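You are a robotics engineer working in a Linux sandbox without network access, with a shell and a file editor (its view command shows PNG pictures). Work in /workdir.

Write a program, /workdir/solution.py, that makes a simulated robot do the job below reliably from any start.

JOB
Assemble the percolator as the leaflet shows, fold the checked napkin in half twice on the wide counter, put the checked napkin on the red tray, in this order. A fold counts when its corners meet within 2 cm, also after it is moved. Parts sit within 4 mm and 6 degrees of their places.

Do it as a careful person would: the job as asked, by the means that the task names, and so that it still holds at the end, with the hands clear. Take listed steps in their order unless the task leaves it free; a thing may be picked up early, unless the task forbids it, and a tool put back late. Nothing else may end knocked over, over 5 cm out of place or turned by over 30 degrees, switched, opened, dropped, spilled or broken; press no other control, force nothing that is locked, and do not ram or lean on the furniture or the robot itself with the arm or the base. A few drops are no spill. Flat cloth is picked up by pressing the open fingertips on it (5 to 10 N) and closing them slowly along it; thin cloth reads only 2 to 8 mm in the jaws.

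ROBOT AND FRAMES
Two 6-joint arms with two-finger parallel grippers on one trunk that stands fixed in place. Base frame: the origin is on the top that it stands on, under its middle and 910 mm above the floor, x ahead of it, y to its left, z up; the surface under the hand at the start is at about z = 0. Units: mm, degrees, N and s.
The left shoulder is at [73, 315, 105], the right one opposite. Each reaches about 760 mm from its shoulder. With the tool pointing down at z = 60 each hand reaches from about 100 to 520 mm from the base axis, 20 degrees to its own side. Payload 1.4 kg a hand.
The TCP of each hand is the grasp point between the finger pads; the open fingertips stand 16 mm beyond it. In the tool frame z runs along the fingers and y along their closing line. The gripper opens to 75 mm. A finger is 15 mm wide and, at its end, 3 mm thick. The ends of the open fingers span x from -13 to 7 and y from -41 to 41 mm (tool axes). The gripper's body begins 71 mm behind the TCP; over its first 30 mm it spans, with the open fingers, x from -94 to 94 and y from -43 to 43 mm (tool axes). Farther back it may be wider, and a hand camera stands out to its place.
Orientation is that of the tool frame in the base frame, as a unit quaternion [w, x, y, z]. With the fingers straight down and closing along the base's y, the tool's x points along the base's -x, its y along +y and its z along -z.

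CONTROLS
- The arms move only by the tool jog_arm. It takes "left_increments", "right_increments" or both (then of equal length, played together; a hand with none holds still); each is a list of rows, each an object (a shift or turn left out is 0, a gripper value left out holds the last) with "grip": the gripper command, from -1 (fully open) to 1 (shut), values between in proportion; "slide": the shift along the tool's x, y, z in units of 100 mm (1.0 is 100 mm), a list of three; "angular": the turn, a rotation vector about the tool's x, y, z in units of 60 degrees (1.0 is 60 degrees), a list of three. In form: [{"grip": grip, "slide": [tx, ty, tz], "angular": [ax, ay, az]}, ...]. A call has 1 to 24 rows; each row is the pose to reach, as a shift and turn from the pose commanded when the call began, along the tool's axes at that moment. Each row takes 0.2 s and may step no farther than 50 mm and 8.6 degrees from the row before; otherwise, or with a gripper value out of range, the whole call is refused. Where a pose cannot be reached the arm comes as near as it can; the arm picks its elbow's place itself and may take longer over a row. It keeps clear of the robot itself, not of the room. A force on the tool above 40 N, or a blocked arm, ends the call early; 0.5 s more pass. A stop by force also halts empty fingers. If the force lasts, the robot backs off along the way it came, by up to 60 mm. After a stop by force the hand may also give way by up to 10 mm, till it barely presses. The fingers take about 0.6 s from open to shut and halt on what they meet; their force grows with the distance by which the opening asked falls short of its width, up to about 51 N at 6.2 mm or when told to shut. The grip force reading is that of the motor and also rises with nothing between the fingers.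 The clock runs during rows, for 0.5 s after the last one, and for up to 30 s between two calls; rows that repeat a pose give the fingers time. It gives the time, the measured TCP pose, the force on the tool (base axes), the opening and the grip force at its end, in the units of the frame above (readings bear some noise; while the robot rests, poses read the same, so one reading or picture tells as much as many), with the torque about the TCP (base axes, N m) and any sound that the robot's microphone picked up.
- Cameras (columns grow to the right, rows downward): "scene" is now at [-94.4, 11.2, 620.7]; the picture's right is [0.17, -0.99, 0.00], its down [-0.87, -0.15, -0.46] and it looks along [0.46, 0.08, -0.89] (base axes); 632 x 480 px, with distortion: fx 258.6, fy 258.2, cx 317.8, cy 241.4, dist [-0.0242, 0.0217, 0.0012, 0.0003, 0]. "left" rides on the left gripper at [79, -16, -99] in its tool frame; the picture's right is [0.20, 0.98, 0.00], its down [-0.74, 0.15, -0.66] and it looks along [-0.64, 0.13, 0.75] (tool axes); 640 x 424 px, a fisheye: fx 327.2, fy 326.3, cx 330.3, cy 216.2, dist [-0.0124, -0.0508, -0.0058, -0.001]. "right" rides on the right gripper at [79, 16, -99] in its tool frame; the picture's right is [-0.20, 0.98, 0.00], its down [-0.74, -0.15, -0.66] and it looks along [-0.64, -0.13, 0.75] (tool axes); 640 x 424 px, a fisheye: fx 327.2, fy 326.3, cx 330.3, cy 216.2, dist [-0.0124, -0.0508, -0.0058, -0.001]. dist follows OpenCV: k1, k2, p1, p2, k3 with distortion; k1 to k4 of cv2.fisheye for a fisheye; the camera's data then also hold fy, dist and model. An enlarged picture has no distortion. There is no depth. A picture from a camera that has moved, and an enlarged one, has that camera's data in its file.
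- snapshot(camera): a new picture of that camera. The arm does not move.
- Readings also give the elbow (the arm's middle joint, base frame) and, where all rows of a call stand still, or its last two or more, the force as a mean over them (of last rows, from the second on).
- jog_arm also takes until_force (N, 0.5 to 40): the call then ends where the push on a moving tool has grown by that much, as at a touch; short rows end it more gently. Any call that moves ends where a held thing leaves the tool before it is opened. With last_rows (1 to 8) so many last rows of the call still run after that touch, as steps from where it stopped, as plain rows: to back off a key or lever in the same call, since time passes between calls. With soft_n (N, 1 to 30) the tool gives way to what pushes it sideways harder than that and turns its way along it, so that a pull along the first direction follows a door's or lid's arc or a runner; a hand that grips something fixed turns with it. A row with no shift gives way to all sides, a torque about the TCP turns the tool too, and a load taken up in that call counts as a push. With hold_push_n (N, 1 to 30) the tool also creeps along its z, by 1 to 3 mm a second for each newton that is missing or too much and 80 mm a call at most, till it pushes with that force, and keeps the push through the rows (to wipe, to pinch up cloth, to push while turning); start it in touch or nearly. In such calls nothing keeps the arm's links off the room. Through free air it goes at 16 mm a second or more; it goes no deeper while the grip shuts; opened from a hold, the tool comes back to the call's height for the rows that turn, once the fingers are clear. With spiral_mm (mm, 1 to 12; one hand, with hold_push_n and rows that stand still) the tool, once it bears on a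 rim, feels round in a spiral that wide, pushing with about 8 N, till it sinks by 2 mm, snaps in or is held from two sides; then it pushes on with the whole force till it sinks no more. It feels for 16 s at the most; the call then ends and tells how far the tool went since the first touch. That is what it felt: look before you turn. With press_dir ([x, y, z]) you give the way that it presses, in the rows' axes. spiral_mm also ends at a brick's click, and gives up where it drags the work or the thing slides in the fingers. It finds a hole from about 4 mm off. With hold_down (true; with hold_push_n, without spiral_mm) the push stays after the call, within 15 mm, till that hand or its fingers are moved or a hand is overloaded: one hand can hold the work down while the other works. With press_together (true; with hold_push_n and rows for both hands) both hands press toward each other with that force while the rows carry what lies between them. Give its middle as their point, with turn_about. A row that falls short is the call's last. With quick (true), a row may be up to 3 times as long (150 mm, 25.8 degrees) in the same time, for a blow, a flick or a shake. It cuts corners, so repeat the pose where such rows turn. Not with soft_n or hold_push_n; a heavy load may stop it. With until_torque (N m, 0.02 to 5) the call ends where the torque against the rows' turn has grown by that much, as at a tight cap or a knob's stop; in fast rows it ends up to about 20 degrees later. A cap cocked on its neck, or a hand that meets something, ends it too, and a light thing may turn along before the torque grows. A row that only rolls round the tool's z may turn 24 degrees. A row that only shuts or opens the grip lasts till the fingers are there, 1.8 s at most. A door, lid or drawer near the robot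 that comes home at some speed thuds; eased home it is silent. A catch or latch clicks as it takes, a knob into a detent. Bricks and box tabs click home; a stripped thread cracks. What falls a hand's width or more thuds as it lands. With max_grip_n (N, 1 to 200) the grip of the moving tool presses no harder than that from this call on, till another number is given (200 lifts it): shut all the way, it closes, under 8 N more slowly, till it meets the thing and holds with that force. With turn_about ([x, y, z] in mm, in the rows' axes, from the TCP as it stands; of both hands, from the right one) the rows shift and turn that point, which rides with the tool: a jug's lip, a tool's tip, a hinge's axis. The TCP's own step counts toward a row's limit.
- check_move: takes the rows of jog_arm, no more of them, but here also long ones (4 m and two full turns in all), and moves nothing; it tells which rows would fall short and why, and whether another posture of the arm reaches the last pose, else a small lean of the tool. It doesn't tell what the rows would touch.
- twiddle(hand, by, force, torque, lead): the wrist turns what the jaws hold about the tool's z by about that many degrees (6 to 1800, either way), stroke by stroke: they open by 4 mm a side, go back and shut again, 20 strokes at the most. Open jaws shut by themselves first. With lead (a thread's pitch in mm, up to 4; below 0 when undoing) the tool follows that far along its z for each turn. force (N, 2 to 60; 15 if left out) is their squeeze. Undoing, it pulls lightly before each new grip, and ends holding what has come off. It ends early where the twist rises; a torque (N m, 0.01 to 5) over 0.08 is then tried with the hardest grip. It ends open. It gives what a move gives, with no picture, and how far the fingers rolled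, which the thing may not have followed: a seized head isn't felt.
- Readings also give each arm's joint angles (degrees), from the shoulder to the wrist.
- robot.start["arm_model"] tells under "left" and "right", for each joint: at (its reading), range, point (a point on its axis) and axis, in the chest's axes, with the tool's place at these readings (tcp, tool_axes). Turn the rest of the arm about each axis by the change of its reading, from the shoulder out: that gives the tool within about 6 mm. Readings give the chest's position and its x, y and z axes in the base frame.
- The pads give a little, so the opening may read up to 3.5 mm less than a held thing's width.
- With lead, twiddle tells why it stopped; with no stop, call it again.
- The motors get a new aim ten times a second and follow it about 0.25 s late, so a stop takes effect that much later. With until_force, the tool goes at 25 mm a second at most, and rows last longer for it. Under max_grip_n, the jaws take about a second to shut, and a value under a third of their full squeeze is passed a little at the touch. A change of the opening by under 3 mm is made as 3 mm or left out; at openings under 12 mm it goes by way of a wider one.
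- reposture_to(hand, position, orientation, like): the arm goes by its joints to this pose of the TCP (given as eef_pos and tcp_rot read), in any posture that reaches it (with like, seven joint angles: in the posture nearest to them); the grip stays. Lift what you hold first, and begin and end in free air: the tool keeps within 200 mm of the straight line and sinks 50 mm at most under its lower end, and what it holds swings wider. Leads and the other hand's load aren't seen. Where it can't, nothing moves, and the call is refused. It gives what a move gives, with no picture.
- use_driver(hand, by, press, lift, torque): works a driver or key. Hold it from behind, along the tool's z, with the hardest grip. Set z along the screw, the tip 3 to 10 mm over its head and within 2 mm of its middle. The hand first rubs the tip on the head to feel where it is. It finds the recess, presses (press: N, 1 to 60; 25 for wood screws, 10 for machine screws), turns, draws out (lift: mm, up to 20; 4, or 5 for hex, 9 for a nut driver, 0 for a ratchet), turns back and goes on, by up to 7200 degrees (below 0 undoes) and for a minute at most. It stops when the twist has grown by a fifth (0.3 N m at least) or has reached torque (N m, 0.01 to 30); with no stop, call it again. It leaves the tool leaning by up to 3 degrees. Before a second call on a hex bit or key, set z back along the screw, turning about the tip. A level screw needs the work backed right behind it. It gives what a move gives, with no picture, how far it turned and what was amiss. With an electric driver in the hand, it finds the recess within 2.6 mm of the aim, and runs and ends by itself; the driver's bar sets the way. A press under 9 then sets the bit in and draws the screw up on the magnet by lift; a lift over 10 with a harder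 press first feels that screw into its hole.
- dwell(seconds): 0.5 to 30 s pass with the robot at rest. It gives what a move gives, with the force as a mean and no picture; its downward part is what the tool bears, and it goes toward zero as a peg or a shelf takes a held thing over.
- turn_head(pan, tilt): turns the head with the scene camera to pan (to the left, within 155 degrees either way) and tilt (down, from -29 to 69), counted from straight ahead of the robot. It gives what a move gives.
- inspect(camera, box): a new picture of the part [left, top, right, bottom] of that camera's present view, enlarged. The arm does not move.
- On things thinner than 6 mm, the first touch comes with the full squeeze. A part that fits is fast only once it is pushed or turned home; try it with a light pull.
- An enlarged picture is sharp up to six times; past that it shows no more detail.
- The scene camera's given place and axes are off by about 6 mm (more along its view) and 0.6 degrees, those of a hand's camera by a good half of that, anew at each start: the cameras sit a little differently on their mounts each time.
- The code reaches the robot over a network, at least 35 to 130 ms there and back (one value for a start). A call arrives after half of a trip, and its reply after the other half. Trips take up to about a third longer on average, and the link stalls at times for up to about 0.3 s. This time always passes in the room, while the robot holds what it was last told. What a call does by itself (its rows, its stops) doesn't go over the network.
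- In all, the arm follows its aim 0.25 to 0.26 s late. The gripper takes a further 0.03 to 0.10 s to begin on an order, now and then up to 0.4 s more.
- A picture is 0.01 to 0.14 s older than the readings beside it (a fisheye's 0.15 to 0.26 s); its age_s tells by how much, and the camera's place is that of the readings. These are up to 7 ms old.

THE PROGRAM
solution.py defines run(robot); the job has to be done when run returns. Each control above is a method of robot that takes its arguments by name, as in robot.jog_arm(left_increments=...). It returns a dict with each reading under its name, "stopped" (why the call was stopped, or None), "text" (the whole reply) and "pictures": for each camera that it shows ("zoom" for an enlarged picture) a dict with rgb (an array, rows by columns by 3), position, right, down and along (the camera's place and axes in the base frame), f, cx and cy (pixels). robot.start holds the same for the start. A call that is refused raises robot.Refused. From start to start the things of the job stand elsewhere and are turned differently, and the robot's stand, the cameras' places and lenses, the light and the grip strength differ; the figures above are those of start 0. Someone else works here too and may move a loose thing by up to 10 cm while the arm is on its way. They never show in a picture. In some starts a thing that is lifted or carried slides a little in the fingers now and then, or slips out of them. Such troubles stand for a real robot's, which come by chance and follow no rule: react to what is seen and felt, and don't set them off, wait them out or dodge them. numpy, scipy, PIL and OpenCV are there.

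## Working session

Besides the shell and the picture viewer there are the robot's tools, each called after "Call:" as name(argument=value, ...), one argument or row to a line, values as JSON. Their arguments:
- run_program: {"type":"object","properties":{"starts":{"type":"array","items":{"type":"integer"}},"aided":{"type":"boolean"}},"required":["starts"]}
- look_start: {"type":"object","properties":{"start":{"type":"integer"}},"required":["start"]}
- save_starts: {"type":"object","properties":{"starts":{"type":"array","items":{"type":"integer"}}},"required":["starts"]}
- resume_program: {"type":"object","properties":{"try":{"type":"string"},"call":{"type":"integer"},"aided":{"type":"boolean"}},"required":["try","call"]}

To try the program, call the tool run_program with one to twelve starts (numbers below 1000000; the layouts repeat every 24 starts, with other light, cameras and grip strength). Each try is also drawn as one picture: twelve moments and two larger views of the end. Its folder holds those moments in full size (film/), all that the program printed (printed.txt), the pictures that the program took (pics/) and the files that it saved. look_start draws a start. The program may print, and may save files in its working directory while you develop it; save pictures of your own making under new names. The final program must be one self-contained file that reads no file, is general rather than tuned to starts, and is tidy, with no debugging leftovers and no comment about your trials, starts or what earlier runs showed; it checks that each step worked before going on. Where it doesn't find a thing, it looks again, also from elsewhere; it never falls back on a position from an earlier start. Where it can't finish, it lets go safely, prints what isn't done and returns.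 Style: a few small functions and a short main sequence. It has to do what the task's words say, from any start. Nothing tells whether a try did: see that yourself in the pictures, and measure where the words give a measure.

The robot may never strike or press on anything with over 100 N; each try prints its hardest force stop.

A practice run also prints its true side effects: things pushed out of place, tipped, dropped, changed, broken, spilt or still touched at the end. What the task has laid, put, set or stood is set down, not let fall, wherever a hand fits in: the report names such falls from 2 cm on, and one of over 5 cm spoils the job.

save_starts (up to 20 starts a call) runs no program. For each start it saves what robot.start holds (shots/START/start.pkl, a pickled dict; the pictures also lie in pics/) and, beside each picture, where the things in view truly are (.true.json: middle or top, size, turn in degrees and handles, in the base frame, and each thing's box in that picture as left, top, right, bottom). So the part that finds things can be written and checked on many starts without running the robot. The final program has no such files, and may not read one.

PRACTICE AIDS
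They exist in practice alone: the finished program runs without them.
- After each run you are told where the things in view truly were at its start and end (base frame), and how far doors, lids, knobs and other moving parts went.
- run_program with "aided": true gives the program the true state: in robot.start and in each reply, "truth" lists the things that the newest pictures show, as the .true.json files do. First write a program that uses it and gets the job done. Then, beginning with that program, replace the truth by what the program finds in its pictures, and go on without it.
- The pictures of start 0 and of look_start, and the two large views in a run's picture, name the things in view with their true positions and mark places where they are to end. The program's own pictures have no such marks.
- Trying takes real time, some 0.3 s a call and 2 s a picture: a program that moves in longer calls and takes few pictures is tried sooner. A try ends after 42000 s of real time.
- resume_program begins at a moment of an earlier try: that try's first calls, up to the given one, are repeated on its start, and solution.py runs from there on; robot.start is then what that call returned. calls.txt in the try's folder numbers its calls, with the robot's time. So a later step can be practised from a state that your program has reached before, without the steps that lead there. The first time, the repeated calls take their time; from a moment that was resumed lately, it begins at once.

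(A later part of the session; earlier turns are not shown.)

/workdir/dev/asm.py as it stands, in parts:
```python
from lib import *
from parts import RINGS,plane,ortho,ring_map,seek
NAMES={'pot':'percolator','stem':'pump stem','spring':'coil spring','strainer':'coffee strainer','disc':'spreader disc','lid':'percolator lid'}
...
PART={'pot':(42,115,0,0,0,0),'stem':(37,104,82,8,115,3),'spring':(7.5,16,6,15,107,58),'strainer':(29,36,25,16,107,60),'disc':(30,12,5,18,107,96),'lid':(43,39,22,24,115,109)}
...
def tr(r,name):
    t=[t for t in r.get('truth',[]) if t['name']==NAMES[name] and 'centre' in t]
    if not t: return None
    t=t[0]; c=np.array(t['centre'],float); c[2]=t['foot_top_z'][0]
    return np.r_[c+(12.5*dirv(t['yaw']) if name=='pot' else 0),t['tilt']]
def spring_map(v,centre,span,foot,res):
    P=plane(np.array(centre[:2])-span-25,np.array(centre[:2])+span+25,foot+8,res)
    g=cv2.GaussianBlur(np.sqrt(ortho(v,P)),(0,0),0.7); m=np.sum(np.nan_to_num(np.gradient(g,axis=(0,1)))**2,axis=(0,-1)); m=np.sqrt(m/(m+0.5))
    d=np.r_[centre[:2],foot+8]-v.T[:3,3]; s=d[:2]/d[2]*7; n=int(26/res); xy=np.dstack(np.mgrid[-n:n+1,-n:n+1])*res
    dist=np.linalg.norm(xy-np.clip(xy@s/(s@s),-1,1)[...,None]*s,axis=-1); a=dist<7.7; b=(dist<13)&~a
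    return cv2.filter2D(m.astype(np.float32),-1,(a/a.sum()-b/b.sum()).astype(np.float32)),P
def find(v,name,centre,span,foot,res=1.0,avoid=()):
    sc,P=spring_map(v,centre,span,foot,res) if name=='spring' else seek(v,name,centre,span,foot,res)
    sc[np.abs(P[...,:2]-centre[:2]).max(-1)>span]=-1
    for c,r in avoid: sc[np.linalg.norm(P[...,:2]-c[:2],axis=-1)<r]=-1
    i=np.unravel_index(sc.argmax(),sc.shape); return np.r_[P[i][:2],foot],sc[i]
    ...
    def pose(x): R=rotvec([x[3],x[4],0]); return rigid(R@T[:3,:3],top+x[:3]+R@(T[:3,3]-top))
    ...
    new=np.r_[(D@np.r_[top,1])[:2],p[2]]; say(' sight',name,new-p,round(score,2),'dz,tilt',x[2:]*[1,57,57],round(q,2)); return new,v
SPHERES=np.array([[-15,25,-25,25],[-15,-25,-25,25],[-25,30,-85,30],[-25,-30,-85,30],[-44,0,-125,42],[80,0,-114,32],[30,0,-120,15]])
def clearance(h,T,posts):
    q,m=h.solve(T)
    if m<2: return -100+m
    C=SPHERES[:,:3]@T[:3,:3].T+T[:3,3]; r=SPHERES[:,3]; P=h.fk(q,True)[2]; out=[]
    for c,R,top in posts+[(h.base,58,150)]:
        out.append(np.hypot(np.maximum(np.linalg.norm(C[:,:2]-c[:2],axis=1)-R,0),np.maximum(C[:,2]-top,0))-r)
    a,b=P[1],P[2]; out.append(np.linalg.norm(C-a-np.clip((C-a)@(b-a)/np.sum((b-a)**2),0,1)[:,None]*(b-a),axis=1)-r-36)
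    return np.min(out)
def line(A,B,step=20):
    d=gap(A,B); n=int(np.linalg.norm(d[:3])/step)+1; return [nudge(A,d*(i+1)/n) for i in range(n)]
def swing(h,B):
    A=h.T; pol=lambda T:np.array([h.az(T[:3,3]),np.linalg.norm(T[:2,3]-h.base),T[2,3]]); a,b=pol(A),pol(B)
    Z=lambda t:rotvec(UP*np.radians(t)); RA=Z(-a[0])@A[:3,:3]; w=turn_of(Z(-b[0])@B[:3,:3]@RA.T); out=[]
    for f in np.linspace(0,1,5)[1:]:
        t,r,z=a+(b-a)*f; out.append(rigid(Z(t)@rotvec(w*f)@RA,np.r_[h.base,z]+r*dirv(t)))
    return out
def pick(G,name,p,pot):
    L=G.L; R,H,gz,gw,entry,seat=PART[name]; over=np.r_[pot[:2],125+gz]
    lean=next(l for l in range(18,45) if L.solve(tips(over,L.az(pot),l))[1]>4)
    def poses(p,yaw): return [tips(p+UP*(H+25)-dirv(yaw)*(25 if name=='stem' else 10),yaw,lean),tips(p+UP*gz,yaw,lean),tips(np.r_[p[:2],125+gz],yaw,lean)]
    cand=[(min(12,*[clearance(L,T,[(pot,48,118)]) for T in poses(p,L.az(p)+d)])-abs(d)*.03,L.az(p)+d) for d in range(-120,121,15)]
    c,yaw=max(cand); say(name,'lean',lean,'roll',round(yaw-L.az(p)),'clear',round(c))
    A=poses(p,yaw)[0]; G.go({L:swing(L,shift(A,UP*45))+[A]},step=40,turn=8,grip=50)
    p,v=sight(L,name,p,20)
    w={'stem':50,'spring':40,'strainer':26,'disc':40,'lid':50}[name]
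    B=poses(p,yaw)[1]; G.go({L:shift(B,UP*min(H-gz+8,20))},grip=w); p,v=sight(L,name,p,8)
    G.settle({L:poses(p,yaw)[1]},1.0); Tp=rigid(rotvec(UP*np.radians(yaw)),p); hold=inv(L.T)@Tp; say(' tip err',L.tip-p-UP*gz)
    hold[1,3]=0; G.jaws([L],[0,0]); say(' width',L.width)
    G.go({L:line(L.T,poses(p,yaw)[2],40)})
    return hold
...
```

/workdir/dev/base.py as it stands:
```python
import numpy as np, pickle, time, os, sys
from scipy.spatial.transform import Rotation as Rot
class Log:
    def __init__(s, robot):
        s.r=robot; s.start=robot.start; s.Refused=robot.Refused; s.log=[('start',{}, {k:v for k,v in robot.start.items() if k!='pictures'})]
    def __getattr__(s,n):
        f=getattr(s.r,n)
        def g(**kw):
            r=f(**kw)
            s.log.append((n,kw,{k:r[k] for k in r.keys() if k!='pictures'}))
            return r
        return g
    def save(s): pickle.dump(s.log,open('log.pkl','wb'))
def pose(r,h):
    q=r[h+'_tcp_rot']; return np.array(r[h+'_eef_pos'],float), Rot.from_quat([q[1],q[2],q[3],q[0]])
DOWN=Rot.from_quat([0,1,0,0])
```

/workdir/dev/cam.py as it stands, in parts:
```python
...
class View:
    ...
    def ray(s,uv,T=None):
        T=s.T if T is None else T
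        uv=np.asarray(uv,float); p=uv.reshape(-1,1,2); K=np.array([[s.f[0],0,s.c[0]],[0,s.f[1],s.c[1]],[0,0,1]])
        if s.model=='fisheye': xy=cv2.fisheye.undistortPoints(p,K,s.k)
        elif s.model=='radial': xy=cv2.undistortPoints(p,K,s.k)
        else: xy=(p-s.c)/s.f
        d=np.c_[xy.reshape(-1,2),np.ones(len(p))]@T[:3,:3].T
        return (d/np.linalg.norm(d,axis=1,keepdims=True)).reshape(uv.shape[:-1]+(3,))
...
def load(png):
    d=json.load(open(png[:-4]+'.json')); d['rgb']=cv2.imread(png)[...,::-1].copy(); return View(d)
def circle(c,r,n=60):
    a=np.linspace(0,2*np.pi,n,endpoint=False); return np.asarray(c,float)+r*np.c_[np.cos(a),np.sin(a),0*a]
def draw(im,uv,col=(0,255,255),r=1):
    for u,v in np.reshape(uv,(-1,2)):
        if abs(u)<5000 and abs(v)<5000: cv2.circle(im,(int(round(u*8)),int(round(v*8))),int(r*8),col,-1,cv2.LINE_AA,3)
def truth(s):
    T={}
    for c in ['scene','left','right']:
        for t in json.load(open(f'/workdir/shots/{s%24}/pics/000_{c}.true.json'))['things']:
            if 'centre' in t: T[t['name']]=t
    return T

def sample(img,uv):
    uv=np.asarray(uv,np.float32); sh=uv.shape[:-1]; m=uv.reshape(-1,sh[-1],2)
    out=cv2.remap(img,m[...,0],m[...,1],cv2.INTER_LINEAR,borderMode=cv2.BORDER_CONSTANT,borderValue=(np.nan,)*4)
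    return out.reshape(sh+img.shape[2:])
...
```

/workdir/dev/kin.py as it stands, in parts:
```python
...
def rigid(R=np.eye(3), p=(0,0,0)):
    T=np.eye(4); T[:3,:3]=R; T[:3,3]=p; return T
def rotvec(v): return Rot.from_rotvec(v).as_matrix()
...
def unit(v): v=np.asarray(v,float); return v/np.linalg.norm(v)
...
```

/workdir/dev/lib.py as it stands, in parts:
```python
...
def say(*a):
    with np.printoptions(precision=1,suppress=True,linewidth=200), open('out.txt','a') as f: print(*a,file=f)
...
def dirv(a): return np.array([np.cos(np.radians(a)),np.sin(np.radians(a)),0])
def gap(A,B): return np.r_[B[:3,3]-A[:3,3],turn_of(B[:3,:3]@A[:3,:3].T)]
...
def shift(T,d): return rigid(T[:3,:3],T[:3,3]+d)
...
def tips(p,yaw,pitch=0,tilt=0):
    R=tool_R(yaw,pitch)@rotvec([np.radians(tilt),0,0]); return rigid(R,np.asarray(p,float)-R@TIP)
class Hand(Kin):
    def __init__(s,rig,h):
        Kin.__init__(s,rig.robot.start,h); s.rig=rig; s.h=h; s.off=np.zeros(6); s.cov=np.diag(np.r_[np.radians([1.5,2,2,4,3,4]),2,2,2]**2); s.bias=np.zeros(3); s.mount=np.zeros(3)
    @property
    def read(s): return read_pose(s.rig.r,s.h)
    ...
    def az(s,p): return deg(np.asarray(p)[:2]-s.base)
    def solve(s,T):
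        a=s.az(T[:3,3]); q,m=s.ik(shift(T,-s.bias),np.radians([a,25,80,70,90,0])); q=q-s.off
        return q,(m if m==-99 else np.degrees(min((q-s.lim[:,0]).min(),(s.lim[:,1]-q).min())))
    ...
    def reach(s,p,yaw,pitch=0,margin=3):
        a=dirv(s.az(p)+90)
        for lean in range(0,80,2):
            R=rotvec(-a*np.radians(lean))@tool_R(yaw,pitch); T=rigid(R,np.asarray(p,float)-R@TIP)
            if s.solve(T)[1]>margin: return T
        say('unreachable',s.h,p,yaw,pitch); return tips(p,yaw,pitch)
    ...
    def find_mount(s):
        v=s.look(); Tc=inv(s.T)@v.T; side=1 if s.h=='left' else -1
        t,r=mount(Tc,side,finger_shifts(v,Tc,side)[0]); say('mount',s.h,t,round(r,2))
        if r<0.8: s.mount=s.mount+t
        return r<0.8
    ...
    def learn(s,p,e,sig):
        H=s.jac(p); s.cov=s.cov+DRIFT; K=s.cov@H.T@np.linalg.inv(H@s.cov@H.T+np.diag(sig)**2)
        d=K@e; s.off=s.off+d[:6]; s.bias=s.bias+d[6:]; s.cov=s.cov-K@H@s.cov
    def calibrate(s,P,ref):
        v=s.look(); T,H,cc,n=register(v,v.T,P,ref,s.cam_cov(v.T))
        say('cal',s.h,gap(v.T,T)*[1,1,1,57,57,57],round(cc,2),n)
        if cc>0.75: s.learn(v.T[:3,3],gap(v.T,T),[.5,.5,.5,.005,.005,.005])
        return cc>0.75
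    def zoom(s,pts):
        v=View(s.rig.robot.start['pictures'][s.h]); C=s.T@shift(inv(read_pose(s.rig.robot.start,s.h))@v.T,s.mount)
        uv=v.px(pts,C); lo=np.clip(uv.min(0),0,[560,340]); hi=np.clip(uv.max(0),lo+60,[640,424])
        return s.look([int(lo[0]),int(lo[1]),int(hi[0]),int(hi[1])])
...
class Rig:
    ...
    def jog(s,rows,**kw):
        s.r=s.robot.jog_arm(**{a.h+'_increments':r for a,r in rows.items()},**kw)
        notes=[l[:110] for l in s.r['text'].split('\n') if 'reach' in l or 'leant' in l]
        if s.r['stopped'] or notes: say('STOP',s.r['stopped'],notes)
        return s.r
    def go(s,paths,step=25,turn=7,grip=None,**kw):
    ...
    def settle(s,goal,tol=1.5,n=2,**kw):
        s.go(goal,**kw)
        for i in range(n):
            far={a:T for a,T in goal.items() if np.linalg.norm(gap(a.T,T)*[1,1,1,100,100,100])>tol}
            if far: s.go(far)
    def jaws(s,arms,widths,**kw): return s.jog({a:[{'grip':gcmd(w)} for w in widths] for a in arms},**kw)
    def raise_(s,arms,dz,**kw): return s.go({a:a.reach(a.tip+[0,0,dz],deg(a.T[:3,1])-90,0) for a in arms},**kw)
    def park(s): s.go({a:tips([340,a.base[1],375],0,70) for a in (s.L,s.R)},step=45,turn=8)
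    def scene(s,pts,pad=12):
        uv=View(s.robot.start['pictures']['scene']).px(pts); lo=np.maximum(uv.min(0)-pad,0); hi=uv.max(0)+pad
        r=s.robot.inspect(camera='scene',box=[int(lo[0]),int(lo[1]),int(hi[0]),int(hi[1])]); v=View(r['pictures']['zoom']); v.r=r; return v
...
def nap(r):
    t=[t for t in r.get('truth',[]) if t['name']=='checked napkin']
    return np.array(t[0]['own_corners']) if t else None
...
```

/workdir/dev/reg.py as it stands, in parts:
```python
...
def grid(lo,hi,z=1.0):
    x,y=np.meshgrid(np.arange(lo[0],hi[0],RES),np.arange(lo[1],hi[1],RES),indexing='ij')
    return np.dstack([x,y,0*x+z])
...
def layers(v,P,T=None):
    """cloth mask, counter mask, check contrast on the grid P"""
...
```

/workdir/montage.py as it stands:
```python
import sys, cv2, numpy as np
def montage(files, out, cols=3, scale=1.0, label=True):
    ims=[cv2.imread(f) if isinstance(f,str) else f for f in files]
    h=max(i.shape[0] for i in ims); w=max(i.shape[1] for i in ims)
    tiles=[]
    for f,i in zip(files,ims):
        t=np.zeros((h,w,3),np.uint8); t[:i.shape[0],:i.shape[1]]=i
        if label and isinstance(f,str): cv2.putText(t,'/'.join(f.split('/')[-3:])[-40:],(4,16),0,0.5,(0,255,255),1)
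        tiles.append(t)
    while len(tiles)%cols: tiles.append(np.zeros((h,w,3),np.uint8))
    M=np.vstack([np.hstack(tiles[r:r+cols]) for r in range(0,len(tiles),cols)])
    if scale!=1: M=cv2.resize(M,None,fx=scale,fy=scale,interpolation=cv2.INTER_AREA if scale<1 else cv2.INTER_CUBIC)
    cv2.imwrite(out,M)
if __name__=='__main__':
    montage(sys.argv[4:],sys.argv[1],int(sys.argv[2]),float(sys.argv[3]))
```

```bash
cd /workdir && cat runs/020_start4/out.txt; tail -5 runs/020_start4/printed.txt
```

```text
pot [410. 142.   0.] 0.92197096 [398.7 133.7   0.    0. ]
mount left [ 0.1 -2.5 -4.8] 0.17
cal left [-0.2  0.5  3.9 -1.3  2.6  6.1] 0.97 24200
cal left [-0.4  0.4 -0.3 -0.1  0.   0. ] 0.97 24312
stem [416. 333.   4.] 0.8195645 [406. 322.   4.   0.]
stem lean 19 roll 0 clear 12
 sight stem [-17.    2.3   0. ] 0.85 dz,tilt [-1.   0.5  0.6] 0.91
 sight stem [ 8.2 -8.1  0. ] 0.1 dz,tilt [ 0.1 -0.1  0.2] 0.64
 tip err [-0.6 -0.3 -1. ]
 width 6.7
 sight pot [12.7 -4.3  0. ] 0.65 dz,tilt [-1.2  0.1 -0.1] 0.44
  held [ 0.1 -0.6  2.1 -0.1 -0.1] 0.9
  err [-10.6   3.3 128.9] true [ 13.3  -0.7 126.    1. ]
 sight pot [-0.8  0.5  0. ] 1 dz,tilt [ 0.7 -0.  -0. ] 0.77
  held [-0.3  0.4  0.5  0.1 -0. ] 0.89
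  err [ -0.8   0.2 120.1] true [ 23.3  -4.7 117.    1. ]
 sight pot [-0.7  0.4  0. ] 1 dz,tilt [-0.7 -0.2 -0. ] 0.64
  held [-0.1 -0.1 -0.3  0.   0.1] 0.88
  err [  0.8  -0.8 118.2] true [ 24.3  -4.7 115.    1. ]
 sight pot [-0.7  0.   0. ] 1 dz,tilt [-0.9 -0.2 -0. ] 0.74
  held [ 0.3  0.3 -0.3  0.  -0. ] 0.87
  err [  1.5  -0.5 118.4] true [ 23.3  -4.7 115.    1. ]
 sight pot [-1.2  0.1  0. ] 1 dz,tilt [0.3 0.  0. ] 0.76
  held [ 0.2 -0.   0.2  0.1 -0. ] 0.86
  err [  2.   -0.9 118.1] true [ 23.3  -4.7 115.    1. ]
  down [ 66.2 -26.3  72.9] [ 1.6 -0.8 14.8]
  pressed [ 63.5 -25.5  71.4] [ 0.7 -0.1  8.2] None
  before [465. 112.  70.   1.]
  after [520.  63. -39. 110.] [485.1  92.5 -32.   90. ]
spring [361. 397.   4.] 0.36950335 [348. 385.   4.   0.]
spring lean 18 roll 0 clear 12
 sight spring [-20.   -6.5   0. ] 0.69
 sight spring [ 2.  -0.5  0. ] 0.55
 tip err [-1.1 -0.  -0.8]
 width 12.6
 sight pot [-14.4  -9.3   0. ] 0.23 dz,tilt [-0.7  0.3  0. ] 0.7
  err [ 15.7  11.7 128.2] true [-69.1  44.5 157.  -90. ]
 sight pot [-0.   0.5  0. ] 1 dz,tilt [-0.2 -0.   0. ] 0.72
  err [ -0.6  -3.4 112.7] true [-86.1  29.5 140.  -89. ]
 sight pot [ 1.  -0.1  0. ] 1 dz,tilt [-1.4 -0.  -0.3] 0.77
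  err [ -2.9   0.1 111.5] true [-88.1  30.5 139.  -89. ]
 sight pot [-0.1  0.3  0. ] 1 dz,tilt [-0.2 -0.2 -0. ] 0.69
  err [  0.8  -0.5 112.2] true [-84.1  30.5 139.  -90. ]
 sight pot [ 0.8 -0.1  0. ] 1 dz,tilt [-0.8 -0.1  0. ] 0.74
  err [ -1.1   0.  108.2] true [-86.1  31.5 134.  -90. ]
  down [ 1.4  0.9 64.9] [-0.2 -0.9  0. ]
  before [402. 124.  60.   0.]
  after [404. 123.   0.   0.] [485.1  91.5 -32.   90. ]
strainer [418. 460.   4.] 0.9439592 [408. 449.   4.   0.]
strainer lean 18 roll 0 clear 12
 sight strainer [-18.3  -5.6   0. ] 0.93 dz,tilt [2.4 0.5 0.1] 0.81
 sight strainer [-0.  -0.2  0. ] 0.78 dz,tilt [0.9 0.3 0.2] 0.57
 tip err [-0.8  0.4 -1.8]
 width 13.4
 sight pot [ 1.2 -4.9  0. ] 0.25 dz,tilt [-0.5 -0.1  0.3] 0.7
  held [-0.4  0.3 -0.5 -0.4  0.2] 0.47
  err [  0.    3.  127.2] true [-79.1  29.5 152.  -89. ]
 sight pot [ 0.7 -0.1  0. ] 1 dz,tilt [-1.6  0.  -0.1] 0.78
  held [-0.2  0.  -0.5 -0.2  0.1] 0.49
  err [ -1.7   1.4 113.4] true [-81.1  27.5 137.  -90. ]
 sight pot [ 0. -0.  0.] 1 dz,tilt [-0.5 -0.1  0. ] 0.73
  held [-0.2  0.  -0.4 -0.1  0. ] 0.4
  err [ -0.    0.6 112.4] true [-79.1  26.5 136.  -90. ]
  down [-1.9  1.2 59.2] [ 0.5 -1.2  0. ]
  pressed [-1.3  1.4 36.6] [-2.1  0.6  0. ] None
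  before [404. 118.  28.   0.]
  after [404. 118.  16.   1.] [486.1  91.5 -32.   90. ]
disc [285. 455.   4.] 0.81214553 [276. 445.   4.   0.]
disc lean 18 roll 0 clear 12
 sight disc [-17.9  -8.8   0. ] 0.81 dz,tilt [ 0.9  0.1 -0.1] 0.9
 sight disc [-0.4 -0.6  0. ] 0.72 dz,tilt [0.4 0.2 0. ] 0.87
 tip err [1.  0.5 1.4]
 width 15.7
 sight pot [15.3 -2.8  0. ] 0.14 dz,tilt [-0.3  0.   0.1] 0.6
  held [ 0.9  0.3 -0.3 -0.   0. ] 0.75
  err [-13.7   3.3 130.5] true [-78.1  26.5 159.  -90. ]
 sight pot [-0.5  0.1  0. ] 1 dz,tilt [0.2 0.2 0.1] 0.69
  held [-0.   0.5  0.6  0.   0. ] 0.84
  err [ -1.1   0.4 114.1] true [-67.1  21.5 142.  -89. ]
 sight pot [-0.  -0.1  0. ] 1 dz,tilt [-0.2 -0.2 -0.1] 0.64
  held [ 0.2 -0.8 -0.5  0.8  0.8] 0.91
  err [  2.2  -1.2 112. ] true [-64.1  20.5 140.  -90. ]
 sight pot [ 0.8 -0.2  0. ] 1 dz,tilt [-0.8 -0.1  0. ] 0.62
  held [ 0.1 -0.4  0.   0.1 -0.3] 0.89
  err [ -0.4  -1.  104.2] true [-66.1  21.5 131.  -90. ]
 sight pot [ 0.8 -0.3  0. ] 1 dz,tilt [-0.8  0.2 -0. ] 0.7
  held [ 0.5  0.2 -0.6 -0.   0. ] 0.89
  err [ -0.7   1.4 108.4] true [-66.1  23.5 135.  -90. ]
  down [  1.2  -0.6 101.4] [ 3.4 -0.6  1.9]
  pressed [ 2.1  0.4 87.4] [ 0.8 -0.5  3.4] None
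  before [423. 114.  82.   1.]
  after [363.  56.   0.   0.] [486.1  91.5 -32.   90. ]
lid [298. 331.   4.] 0.74973065 [288. 321.   4.   0.]
lid lean 18 roll 0 clear 12
 sight lid [-16.5  -7.4   0. ] 0.7 dz,tilt [2.7 0.6 0.6] 1.0
 sight lid [ 1.1 -0.7  0. ] 0.63 dz,tilt [0.4 0.6 0.3] 0.92
 tip err [0.3 0.6 1.1]
 width 22.9
 sight pot [ 2.8 14.6  0. ] 0.18 dz,tilt [ 0.7  0.  -0.1] 0.66
  held [-0.9  0.2 -0.9  0.7 -0.4] 0.58
  err [ -2.7 -10.4 126.2] true [-62.1  26.5 152.  -87. ]
 sight pot [-0.3 -0.1  0. ] 1 dz,tilt [0.2 0.  0. ] 0.81
  held [-0.5  0.6  0.5  0.4  0.6] 0.66
  err [ -1.1  -0.9 120.8] true [-60.1  34.5 144.  -86. ]
 sight pot [-0.  0.  0.] 1 dz,tilt [0. 0. 0.] 0.0
  held [-0.9  0.6  0.4 -0.   1.1] 0.82
  err [ -1.5  -0.1 116.3] true [-59.1  36.5 140.  -87. ]
 sight pot [0.6 0.1 0. ] 1 dz,tilt [ 0.3 -0.   0. ] 0.9
  held [-0.2 -0.1 -0.   0.   0.3] 0.82
  err [ -0.3  -0.2 117.8] true [-58.1  36.5 144.  -88. ]
  down [  0.4   0.2 110. ] [ 5.1 -2.5  2.6]
  pressed [ 6.4 -0.4 79.1] [ 0.5 -0.3  7.3] None
  before [436. 126.  67.  12.]
  after [426. 165. -19.  72.] [486.1  91.5 -32.   90. ]
```

```bash
cd /workdir && D=runs/020_start4; ls $D/*.jpg | xargs -n1 basename | tr '\n' ' '; python3 montage.py pics/m.png 4 0.62 $D/f01* $D/f02* $D/f03* $D/f04* $D/f05* $D/f06* $(ls $D/*_strainer.jpg | tail -1) $(ls $D/*heldstrainer.jpg | head -1)  $(ls $D/*_disc.jpg | tail -1) $(ls $D/*helddisc.jpg | head -1) $(ls $D/*_lid.jpg | tail -1) $(ls $D/*heldlid.jpg | head -1)
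```

```text
f01_stem.jpg f02_stem.jpg f03_pot.jpg f04_heldstem.jpg f05_pot.jpg f06_heldstem.jpg f07_pot.jpg f08_heldstem.jpg f09_pot.jpg f10_heldstem.jpg f11_pot.jpg f12_heldstem.jpg f13_pot.jpg f14_pot.jpg f15_pot.jpg f16_pot.jpg f17_pot.jpg f18_strainer.jpg f19_strainer.jpg f20_pot.jpg f21_heldstrainer.jpg f22_pot.jpg f23_heldstrainer.jpg f24_pot.jpg f25_heldstrainer.jpg f26_disc.jpg f27_disc.jpg f28_pot.jpg f29_helddisc.jpg f30_pot.jpg f31_helddisc.jpg f32_pot.jpg f33_helddisc.jpg f34_pot.jpg f35_helddisc.jpg f36_pot.jpg f37_helddisc.jpg f38_lid.jpg f39_lid.jpg f40_pot.jpg f41_heldlid.jpg f42_pot.jpg f43_heldlid.jpg f44_pot.jpg f45_heldlid.jpg f46_pot.jpg f47_heldlid.jpg 
```

View /workdir/pics/m.png

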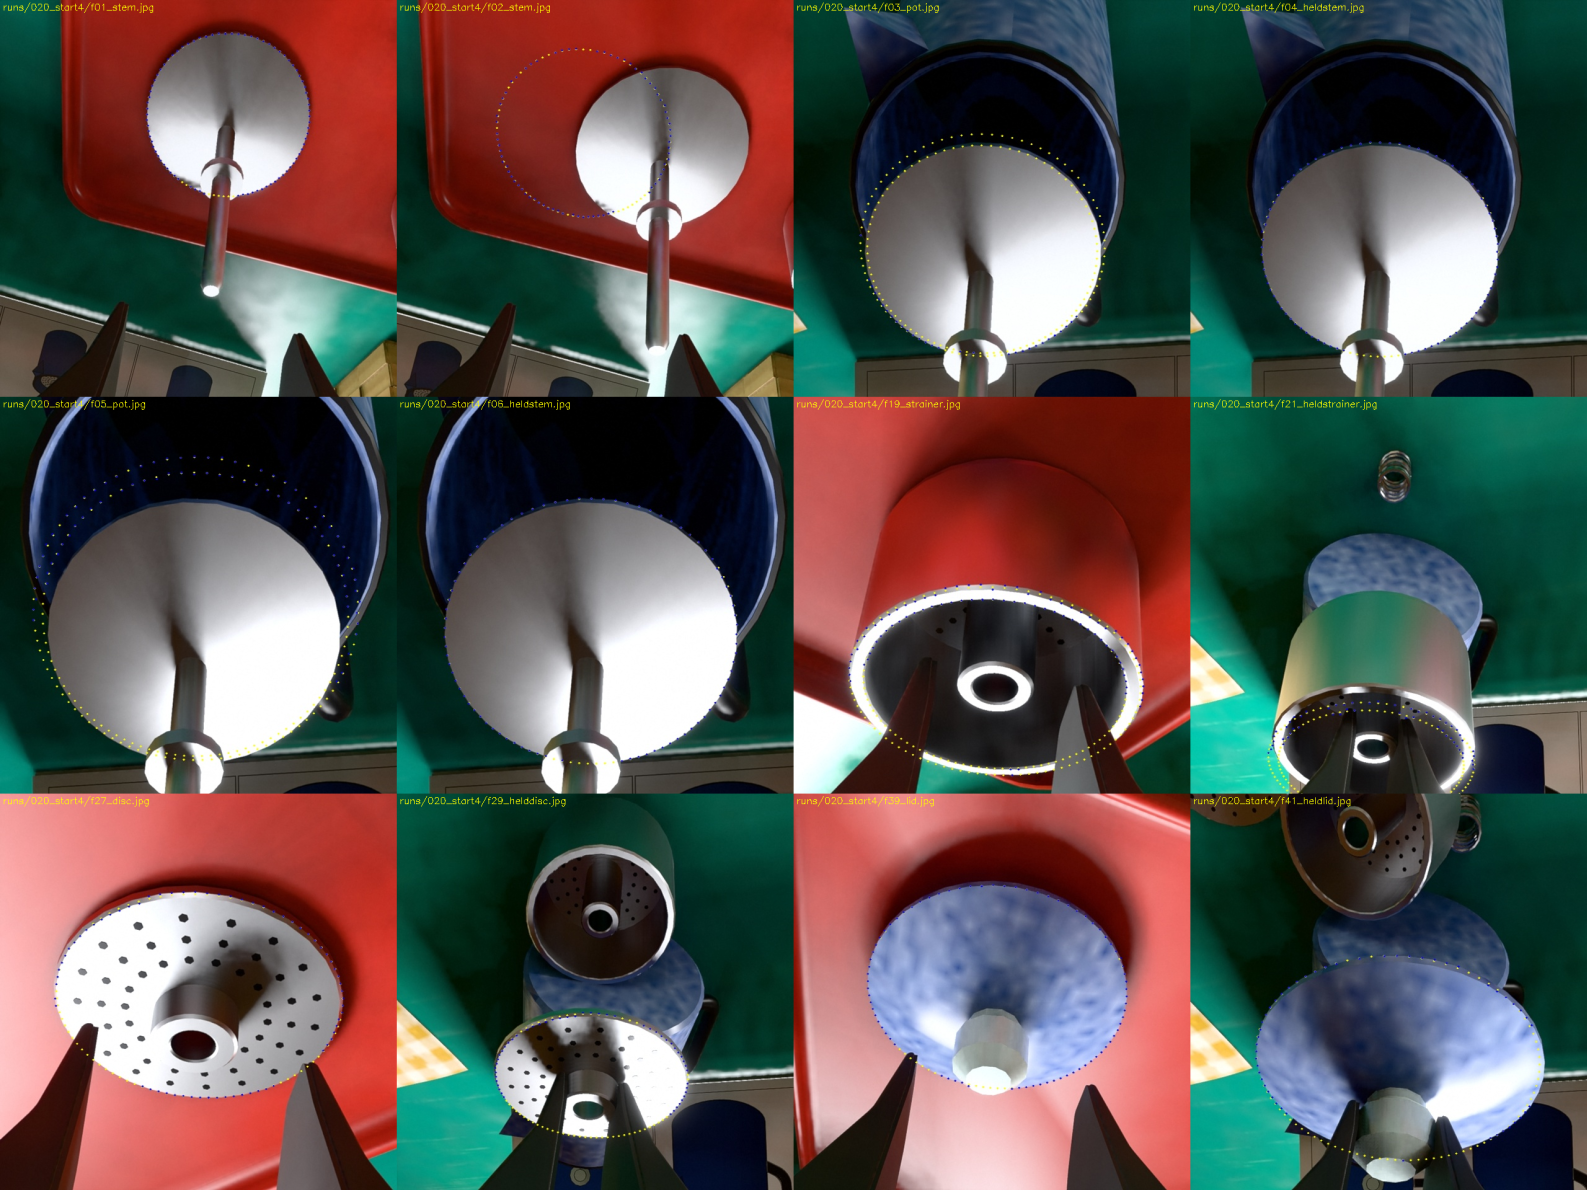

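```bash
cd /workdir/dev && ls ../runs/020_start4/pics/*zoom.png | xargs -n1 basename | tr '\n' ' ' && cat > t6.py <<'E'
import sys; sys.path.insert(0,'/workdir')
from montage import montage
import cv2
D='/workdir/runs/006_start1/pics/'; out=[]
for f,pts in (('047',[(363,135),(125,330),(363,535),(600,330)]),('023',[(320,200),(150,340),(320,480)]),('031',[(316,160),(145,306)]),('039',[(330,420),(100,210)]),('007',[(332,222)])):
    im=cv2.imread(D+f+'_zoom.png')
    for x,y in pts: out.append(cv2.resize(im[y-30:y+30,x-30:x+30],None,fx=4,fy=4,interpolation=cv2.INTER_NEAREST))
montage(out,'/workdir/pics/m.png',6,1)
E
python3 t6.py
```

```text
003_zoom.png 004_zoom.png 014_zoom.png 017_zoom.png 019_zoom.png 027_zoom.png 030_zoom.png 032_zoom.png 034_zoom.png 036_zoom.png 045_zoom.png 047_zoom.png 050_zoom.png 052_zoom.png 060_zoom.png 062_zoom.png 064_zoom.png 067_zoom.png 069_zoom.png 076_zoom.png 078_zoom.png 081_zoom.png 083_zoom.png 091_zoom.png 093_zoom.png 096_zoom.png 104_zoom.png 106_zoom.png 109_zoom.png 111_zoom.png 120_zoom.png 122_zoom.png 124_zoom.png 126_zoom.png 128_zoom.png 136_zoom.png 139_zoom.png 141_zoom.png 143_zoom.png 151_zoom.png 154_zoom.png 156_zoom.png 158_zoom.png 166_zoom.png 
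```

View /workdir/pics/m.png

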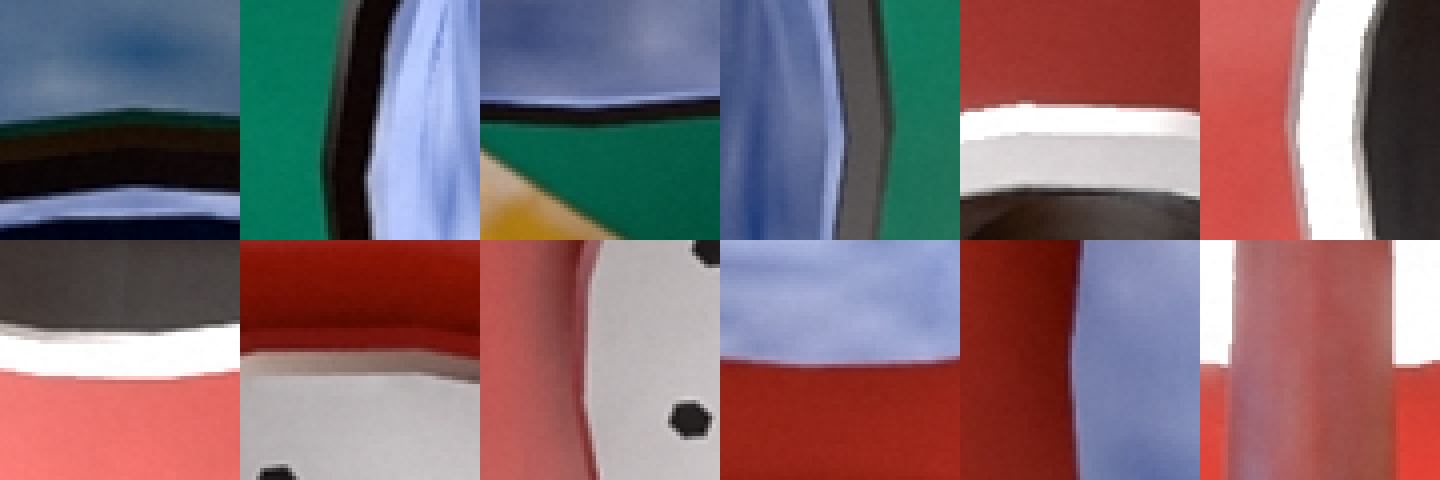

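```bash
cd /workdir
cat > dev/rings.py <<'E'
from cam import *
import itertools
UP=np.array([0,0,1.])
# Circular edges: radius, height over the foot, weight, and whether only the near half shows.
RINGS={'pot':[(42,114.4,.7,0),(42,113.2,.7,1),(39.85,115,1,0),(38.8,115,.6,0)],
 'stem':[(36.4,2.5,1,0),(37,1.9,.7,0)],
 'tip':[(2.9,104,1,0)],
 'strainer':[(29,35.3,.8,0),(28.4,36,.5,0),(26.1,36,1,0),(29,.5,.6,1),(7.4,34,.3,0),(4.9,34,.3,0)],
 'disc':[(29.3,2,1,0),(30,1.4,.7,0),(8.4,12,.2,0),(5.2,12,.2,0)],
 'lid':[(43,6,1,0)]}
def edges(v,name,p,step,hidden=None):
    """Per pixel: edge strength times (cos, sin) of twice its direction, saturated and not, and visibility."""
    px=v.f[0]/np.linalg.norm(p+UP*RINGS[name][0][1]-v.T[:3,3]); s=max(0.8,0.45*step*px)
    gy,gx=np.gradient(cv2.GaussianBlur(np.sqrt(v.rgb.astype(np.float32)),(0,0),s),axis=(0,1)); gx*=s; gy*=s
    a,b,m=np.sum(gx*gx-gy*gy,-1),np.sum(2*gx*gy,-1),np.sum(gx*gx+gy*gy,-1)+0.08
    maps=np.dstack([a/m,b/m,a/m**.75,b/m**.75,1+0*m]).astype(np.float32)
    if hidden is not None: maps[cv2.dilate(hidden,np.ones((3,3)),iterations=int(2*s))>0]=0
    return maps
def outline(name,T,eye,n):
    a=np.linspace(0,2*np.pi,n,endpoint=False); out=np.c_[np.cos(a),np.sin(a),0*a]@T[:3,:3].T; tan=np.cross(T[:3,2],out)
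    near=out@unit((eye-T[:3,3])*[1,1,0])>0.35
    return np.vstack([np.c_[T[:3,3]+r*out+z*T[:3,2],tan,np.full(n,w)][near|(not half)] for r,z,w,half in RINGS[name]])
def ring_score(v,maps,M,X,pivot):
    P=M[:,:3]+X[:,None,:3]+np.cross(X[:,None,3:],M[:,:3]-pivot); uv=v.px(P); d=v.px(P+M[:,3:6]*.5)-uv
    dx,dy=d[...,0],d[...,1]; n=dx*dx+dy*dy+1e-12
    a,b,seen=np.nan_to_num(sample(maps,uv)).transpose(2,0,1)
    return ((a*(dy*dy-dx*dx)-2*b*dx*dy)/n)@M[:,6]/(seen@M[:,6]+0.12*M[:,6].sum())
def lattice(*axes): return np.array(np.meshgrid(*axes,indexing='ij')).reshape(len(axes),-1).T
def search(v,name,T,span,step,hidden=None,depth=0,avoid=()):
    s=np.arange(-(span//step)*step,span+.01,step); X=lattice(s,s,np.arange(-depth,depth+.01,step),[0],[0],[0])
    for c,r in avoid: X=X[np.linalg.norm(T[:2,3]+X[:,:2]-c[:2],axis=1)>r]
    maps=edges(v,name,T[:3,3],step,hidden)[...,[0,1,4]].copy(); M=outline(name,T,v.T[:3,3],32)
    sc=np.concatenate([ring_score(v,maps,M,X[i:i+2000],T[:3,3]) for i in range(0,len(X),2000)])
    return rigid(T[:3,:3],T[:3,3]+X[sc.argmax(),:3]),sc.max()
def refine(v,name,T,hidden=None,dz=3.,tilt=0.):
    pivot=T[:3,3]+T[:3,2]*RINGS[name][0][1]; M=outline(name,T,v.T[:3,3],72); ray=pivot-v.T[:3,3]
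    B=np.zeros((5,6)); B[0,0]=B[1,1]=1; B[2,:3]=ray/abs(ray[2])*1.5; B[3,3]=B[4,4]=.02
    B=B[:5 if tilt else 3 if dz else 2]; steps=lattice(*[(0,-1,1)]*len(B))@B; x=np.zeros(6); sig=np.array([1e3,1e3,dz or 1,tilt or 1,tilt or 1,1])
    for step in (1,.5,.25,.12):
        if step>.2: maps=edges(v,name,T[:3,3],step,hidden); fine=maps[...,2:].copy()
        for _ in range(6):
            X=x+steps*step; k=np.argmax(ring_score(v,fine,M,X,pivot)*(1-.02*np.sum((X/sig)**2,1))); x=X[k]
            if k==0: break
    R=rotvec(x[3:]); return rigid(R@T[:3,:3],pivot+x[:3]+R@(T[:3,3]-pivot)),ring_score(v,maps[...,[0,1,4]].copy(),M,x[None],pivot)[0]
def paint(mask,v,P): cv2.fillConvexPoly(mask,cv2.convexHull(np.clip(v.px(P),-3000,3000).astype(np.int32)),1)
def finger_mask(v,T,w):
    mask=np.zeros(v.rgb.shape[:2],np.uint8)
    for s in (-1,1):
        F=np.array([(x,s*(w/2+y),z) for z,xs,ys in ((18,(7,-11),(-1.5,4.5)),(-45,(8,-60),(-2,28))) for x in xs for y in ys]); paint(mask,v,F@T[:3,:3].T+T[:3,3])
    return mask
def overlay(v,name,T,hidden=None):
    im=v.rgb[...,::-1].copy()
    if hidden is not None: im[hidden>0]=im[hidden>0]//2+np.uint8([60,0,60])
    draw(im,v.px(outline(name,T,v.T[:3,3],60)[:,:3]),(0,255,255),1); return im
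E
cat > dev/t7.py <<'E'
from rings import *
import glob,time
np.set_printoptions(precision=2,suppress=True,linewidth=200)
N={'pot':'percolator','stem':'pump stem','strainer':'coffee strainer','disc':'spreader disc','lid':'percolator lid'}
for s in (2,6,10,14):
    T=truth(s); fs=sorted(glob.glob(f'/workdir/runs/007_start{s}/pics/*zoom.png')); out=[]; t=time.time()
    for n in N:
        v=load(fs[n=='pot']); c=np.array(T[N[n]]['centre'])*[1,1,0]+[0,0,4*(n!='pot')]
        if n=='pot': a=np.radians(T[N[n]]['yaw']); c[:2]+=12.5*np.array([np.cos(a),np.sin(a)])
        A,sc=search(v,n,rigid(p=c+[21,-30,0]),160,2); _,s2=search(v,n,rigid(p=c),160,2,avoid=[(A[:3,3],15)]); B,q=refine(v,n,A,dz=0)
        out.append(f'{n} {sc:.2f}/{s2:.2f} {q:.2f} {(B[:2,3]-c[:2]).round(1)}')
    print(s,*out,round(time.time()-t,1))
E
cd dev; python3 t7.py
```

```text
2 pot 0.79/0.52 0.67 [ 8.5 -3.1] stem 0.81/0.43 0.72 [ 4.6 -2.2] strainer 0.83/0.54 0.84 [ 4.6 -1.4] disc 0.75/0.70 0.78 [ 6. -1.] lid 0.85/0.49 0.85 [ 5.6 -1.5] 3.9
6 pot 0.76/0.43 0.67 [-15.2   2.8] stem 0.72/0.41 0.74 [-10.4   4.6] strainer 0.84/0.59 0.82 [-11.2   3.8] disc 0.77/0.67 0.79 [-13.6   5.4] lid 0.87/0.40 0.87 [-11.    5.6] 3.9
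10 pot 0.66/0.45 0.53 [ 6.  -0.9] stem 0.67/0.41 0.44 [8.5 2.1] strainer 0.78/0.50 0.78 [10.6  2.5] disc 0.70/0.70 0.69 [  26.  -107.2] lid 0.48/0.34 0.37 [  -4.8 -111. ] 3.8
14 pot 0.83/0.50 0.71 [  4.9 -11.1] stem 0.69/0.44 0.64 [ 7.2 -6.8] strainer 0.81/0.51 0.83 [ 5.6 -6.9] disc 0.73/0.70 0.74 [ 5.8 -7.4] lid 0.78/0.52 0.76 [ 9.1 -7.2] 3.6
```

```bash
cd /workdir && python3 - <<'E'
s=open('dev/asm.py').read()
a=s.index('def find('); b=s.index('SPHERES=')
s=s[:a]+'''def find(v,name,p,span,step,hidden=None,avoid=(),dz=0):
    if name=='spring':
        sc,P=spring_map(v,p,span,p[2],step/3); sc[np.abs(P[...,:2]-p[:2]).max(-1)>span]=-1
        for c,r in avoid: sc[np.linalg.norm(P[...,:2]-c[:2],axis=-1)<r]=-1
        i=np.unravel_index(sc.argmax(),sc.shape); return np.r_[P[i][:2],p[2]],sc[i]*1.6
    T,q=refine(v,name,search(v,name,rigid(p=p),span,step,hidden,avoid=avoid)[0],hidden,dz); dump(v,name,T,hidden)
    return T[:3,3],q
COUNT=[0]
def dump(v,name,T,hidden):
    COUNT[0]+=1; cv2.imwrite(f'f{COUNT[0]:02d}_{name}.jpg',overlay(v,name,T,hidden))
    pickle.dump((v.T,v.f,v.c,v.rgb.shape,name,T,None if hidden is None else cv2.imencode('.png',hidden)[1]),open(f'f{COUNT[0]:02d}.pkl','wb'))
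def box_of(name,p,m):
    r,hh=PART[name][:2]; return np.vstack([circle(p+UP*z,r+m,12) for z in ((hh,) if name=='pot' else (0,min(hh,40)))])
def sight(h,v,name,p,span,hidden):
    c,q=find(v,name,p,span,1.5,hidden,dz=4); say(' sight',name,c-p,round(q,2))
    if q<0.4: return None
    if name!='spring':
        T0=h.T; h.learn(c,[0,0,p[2]-c[2],0,0,0],[99,99,1.,1,1,1]); D=h.T@inv(T0); v.T=D@v.T; c=(D@np.r_[c,1])[:3]
    return np.r_[c[:2],p[2]]
'''+s[b:]
s=s.replace("from parts import RINGS,plane,ortho,ring_map,seek","from parts import plane,ortho\nfrom rings import *\nimport pickle")
s=s[:s.index('def pick(')]+'''def scene_find(G,name):
    G.go({G.L:tips([340,300,375],0,70)},step=45,turn=8)
    v=G.scene(np.array([[x,y,z] for x in (130,580) for y in (130,590) for z in (0,20)]),2); mid=np.array([355,360,4.]); avoid=[]
    for n in {'spring':('strainer','lid','disc')}.get(name,()): avoid.append((find(v,n,mid,220,2.5,avoid=avoid)[0],PART[n][0]+16))
    p,sc=find(v,name,mid,220,2.5,avoid=avoid); say(name,p,round(sc,2),tr(v.r,name)); return p
def pick(G,name,pot):
    L=G.L; R,H,gz,gw,entry,seat=PART[name]; over=np.r_[pot[:2],127+gz]; p=scene_find(G,name)
    lean=next(l for l in range(18,45) if L.solve(tips(over,L.az(pot),l))[1]>4)
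    def poses(p,yaw): return [tips(p+UP*(H+30)-dirv(yaw)*(25 if name=='stem' else 10),yaw,lean),tips(p+UP*(H+5),yaw,lean),tips(p+UP*gz,yaw,lean),tips(np.r_[p[:2],127+gz],yaw,lean)]
    cand=[(min(12,*[clearance(L,T,[(pot,48,118)]) for T in poses(p,L.az(p)+d)])-abs(d)*.03,L.az(p)+d) for d in range(-120,121,15)]
    c,yaw=max(cand); say(name,'lean',lean,'roll',round(yaw-L.az(p)),'clear',round(c))
    w={'stem':60,'spring':45,'strainer':26,'disc':45,'lid':55}[name]
    A=poses(p,yaw)[0]; G.go({L:swing(L,shift(A,UP*40))},step=40,turn=8,grip=w)
    for i,span in enumerate((30,6,4)):
        G.go({L:poses(p,yaw)[i]}); v=L.zoom(box_of(name,p,span+4)); p=sight(L,v,name,p,span,finger_mask(v,L.T,L.width))
        if p is None: G.go({L:shift(L.T,UP*(170-L.tip[2]))}); return None
    if np.linalg.norm(L.tip-p-UP*gz)>1.5: G.settle({L:poses(p,yaw)[2]},1.0,1)
    hold=inv(L.T)@rigid(rotvec(UP*np.radians(yaw)),p); say(' tip err',L.tip-p-UP*gz)
    hold[1,3]=0; G.jaws([L],[0,0]); say(' width',L.width)
    G.go({L:line(L.T,poses(p,yaw)[3],40)})
    return hold
def in_hand(L,v,name,hold,hidden):
    if name=='spring': return hold
    T0=L.T@hold; T,q=refine(v,name,search(v,name,T0,6,1.5,hidden,depth=6)[0],hidden,4,.03 if name in ('stem','strainer') else 0); dump(v,name,T,hidden)
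    say('  held',gap(T0,T)*[1,1,1,57,57,57],round(q,2)); return inv(L.T)@T
def view_pot(G,pot,name=None):
    L=G.L; G.go({L:swing(L,L.lean(np.r_[pot[:2],165],0,10))},grip=60,step=35) if name is None else 0
    v=L.zoom(box_of('pot',pot,8 if name else 30)); hidden=finger_mask(v,L.T,L.width); pot=sight(L,v,'pot',pot,6 if name else 30,hidden); tip=np.zeros(3)
    r=G.robot.log[-1][2]; say('  after',tr(r,name or 'pot'),tr(r,'pot'))
    if name not in (None,'lid'):
        c,q=find(v,'tip',pot+UP*3,4,.5,hidden); tip=(c-pot)*[1,1,0]; a,b=tr(r,'stem'),tr(r,'pot'); say('  tip',tip,round(q,2),None if a is None else a-b)
    return pot,tip
def place(G,name,hold,pot,tip):
    L=G.L; R,H,gz,gw,entry,seat=PART[name]; Z=rotvec(UP*np.radians(L.az(pot))); tip=tip*(name!='lid')
    goal=lambda z:rigid(Z,np.r_[pot[:2],z]+tip)@inv(hold); low=entry+(4 if name!='lid' else 14)
    G.go({L:swing(L,goal(135))})
    for z in (135,low+7,low,low,low):
        if z<135: G.go({L:goal(z)})
        span=20 if z==135 else 4; T=L.T@hold
        v=L.zoom(np.vstack([box_of('pot',pot,span+3),box_of(name,T[:3,3],6)])); hidden=finger_mask(v,L.T,L.width)
        hold=in_hand(L,v,name,hold,hidden); T=L.T@hold
        paint(hidden,v,np.vstack([circle([0,0,k],R+1.5,24) for k in {'stem':(0,3),'disc':(0,3),'lid':(0,8)}.get(name,(0,H))])@T[:3,:3].T+T[:3,3])
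        pot=sight(L,v,'pot',pot,span,hidden)
        e=(L.T@hold)[:3,3]-pot; r=G.robot.log[-1][2]; a,b=tr(r,name),tr(r,'pot')
        say('  err',e,'true',None if a is None or b is None else a-b)
        if z==low and np.hypot(*(e-tip)[:2])<0.8: break
    r=G.go({L:line(L.T,goal(seat+1),10)},step=10); say('  down',(L.T@hold)[:3,3]-pot,np.array(r['left_force']))
    if name!='spring':
        r=G.jog({L:[{}]*8},hold_push_n=28 if name=='lid' else 3,press_dir=(L.T[:3,:3].T@-UP).tolist()); say('  pressed',(L.T@hold)[:3,3]-pot,np.array(r['left_force']),[l for l in r['text'].split('\\n') if 'click' in l or 'sound' in l],r.get('sound'))
    r=G.robot.snapshot(camera='left'); say('  before',tr(r,name))
    G.jaws([L],[gw+9]*2); G.go({L:line(L.T,shift(L.T,UP*(140-L.tip[2]+(30 if name=='lid' else 0))))})
    G.jaws([L],[70]); return view_pot(G,pot,name) if name!='lid' else (say('  after',tr(G.robot.snapshot(camera='left'),name)),0)
'''
open('dev/asm.py','w').write(s)
s=open('dev/lib.py').read()
s=s.replace("np.radians([1.5,2,2,4,3,4]),2,2,2]","np.radians([1.5,2,2,4,3,4]),8,8,3]")
open('dev/lib.py','w').write(s)
E
cat > solution.py <<'E'
import sys,pickle; sys.path.insert(0,'/workdir/dev')
from base import Log
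from asm import *
def run(robot):
    robot=Log(robot); G=Rig(robot); L,R=G.L,G.R; C=nap(robot.start)
    try:
        G.raise_([L],80); G.park()
        box=np.array([[130,40,0],[130,-450,0],[560,-450,0],[560,40,0]])
        P=grid((80,-460),(640,80)); z=G.scene(box); ref=layers(z,P)
        v=G.scene(np.array([[x,y,z] for x in (230,510) for y in (-30,260) for z in (0,115)]),2); pot,sc=find(v,'pot',np.array([370,115,0.]),140,2.5); say('pot',pot,round(sc,2),tr(v.r,'pot'))
        G.go({L:L.reach([280,60,300],-40,30)},step=40)
        G.go({L:L.reach([300,-60,170],-40,10)},step=40); L.find_mount(); L.calibrate(P,ref)
        G.go({L:L.reach([330,-20,170],-65,10)},step=40); L.calibrate(P,ref)
        pot,tip=view_pot(G,pot)
        for name in ('stem','spring','strainer','disc','lid'):
            for k in range(3):
                hold=pick(G,name,pot)
                if hold is not None: break
            pot,tip=place(G,name,hold,pot,tip)
    finally: robot.save()
E
```

```text
(no output)
```

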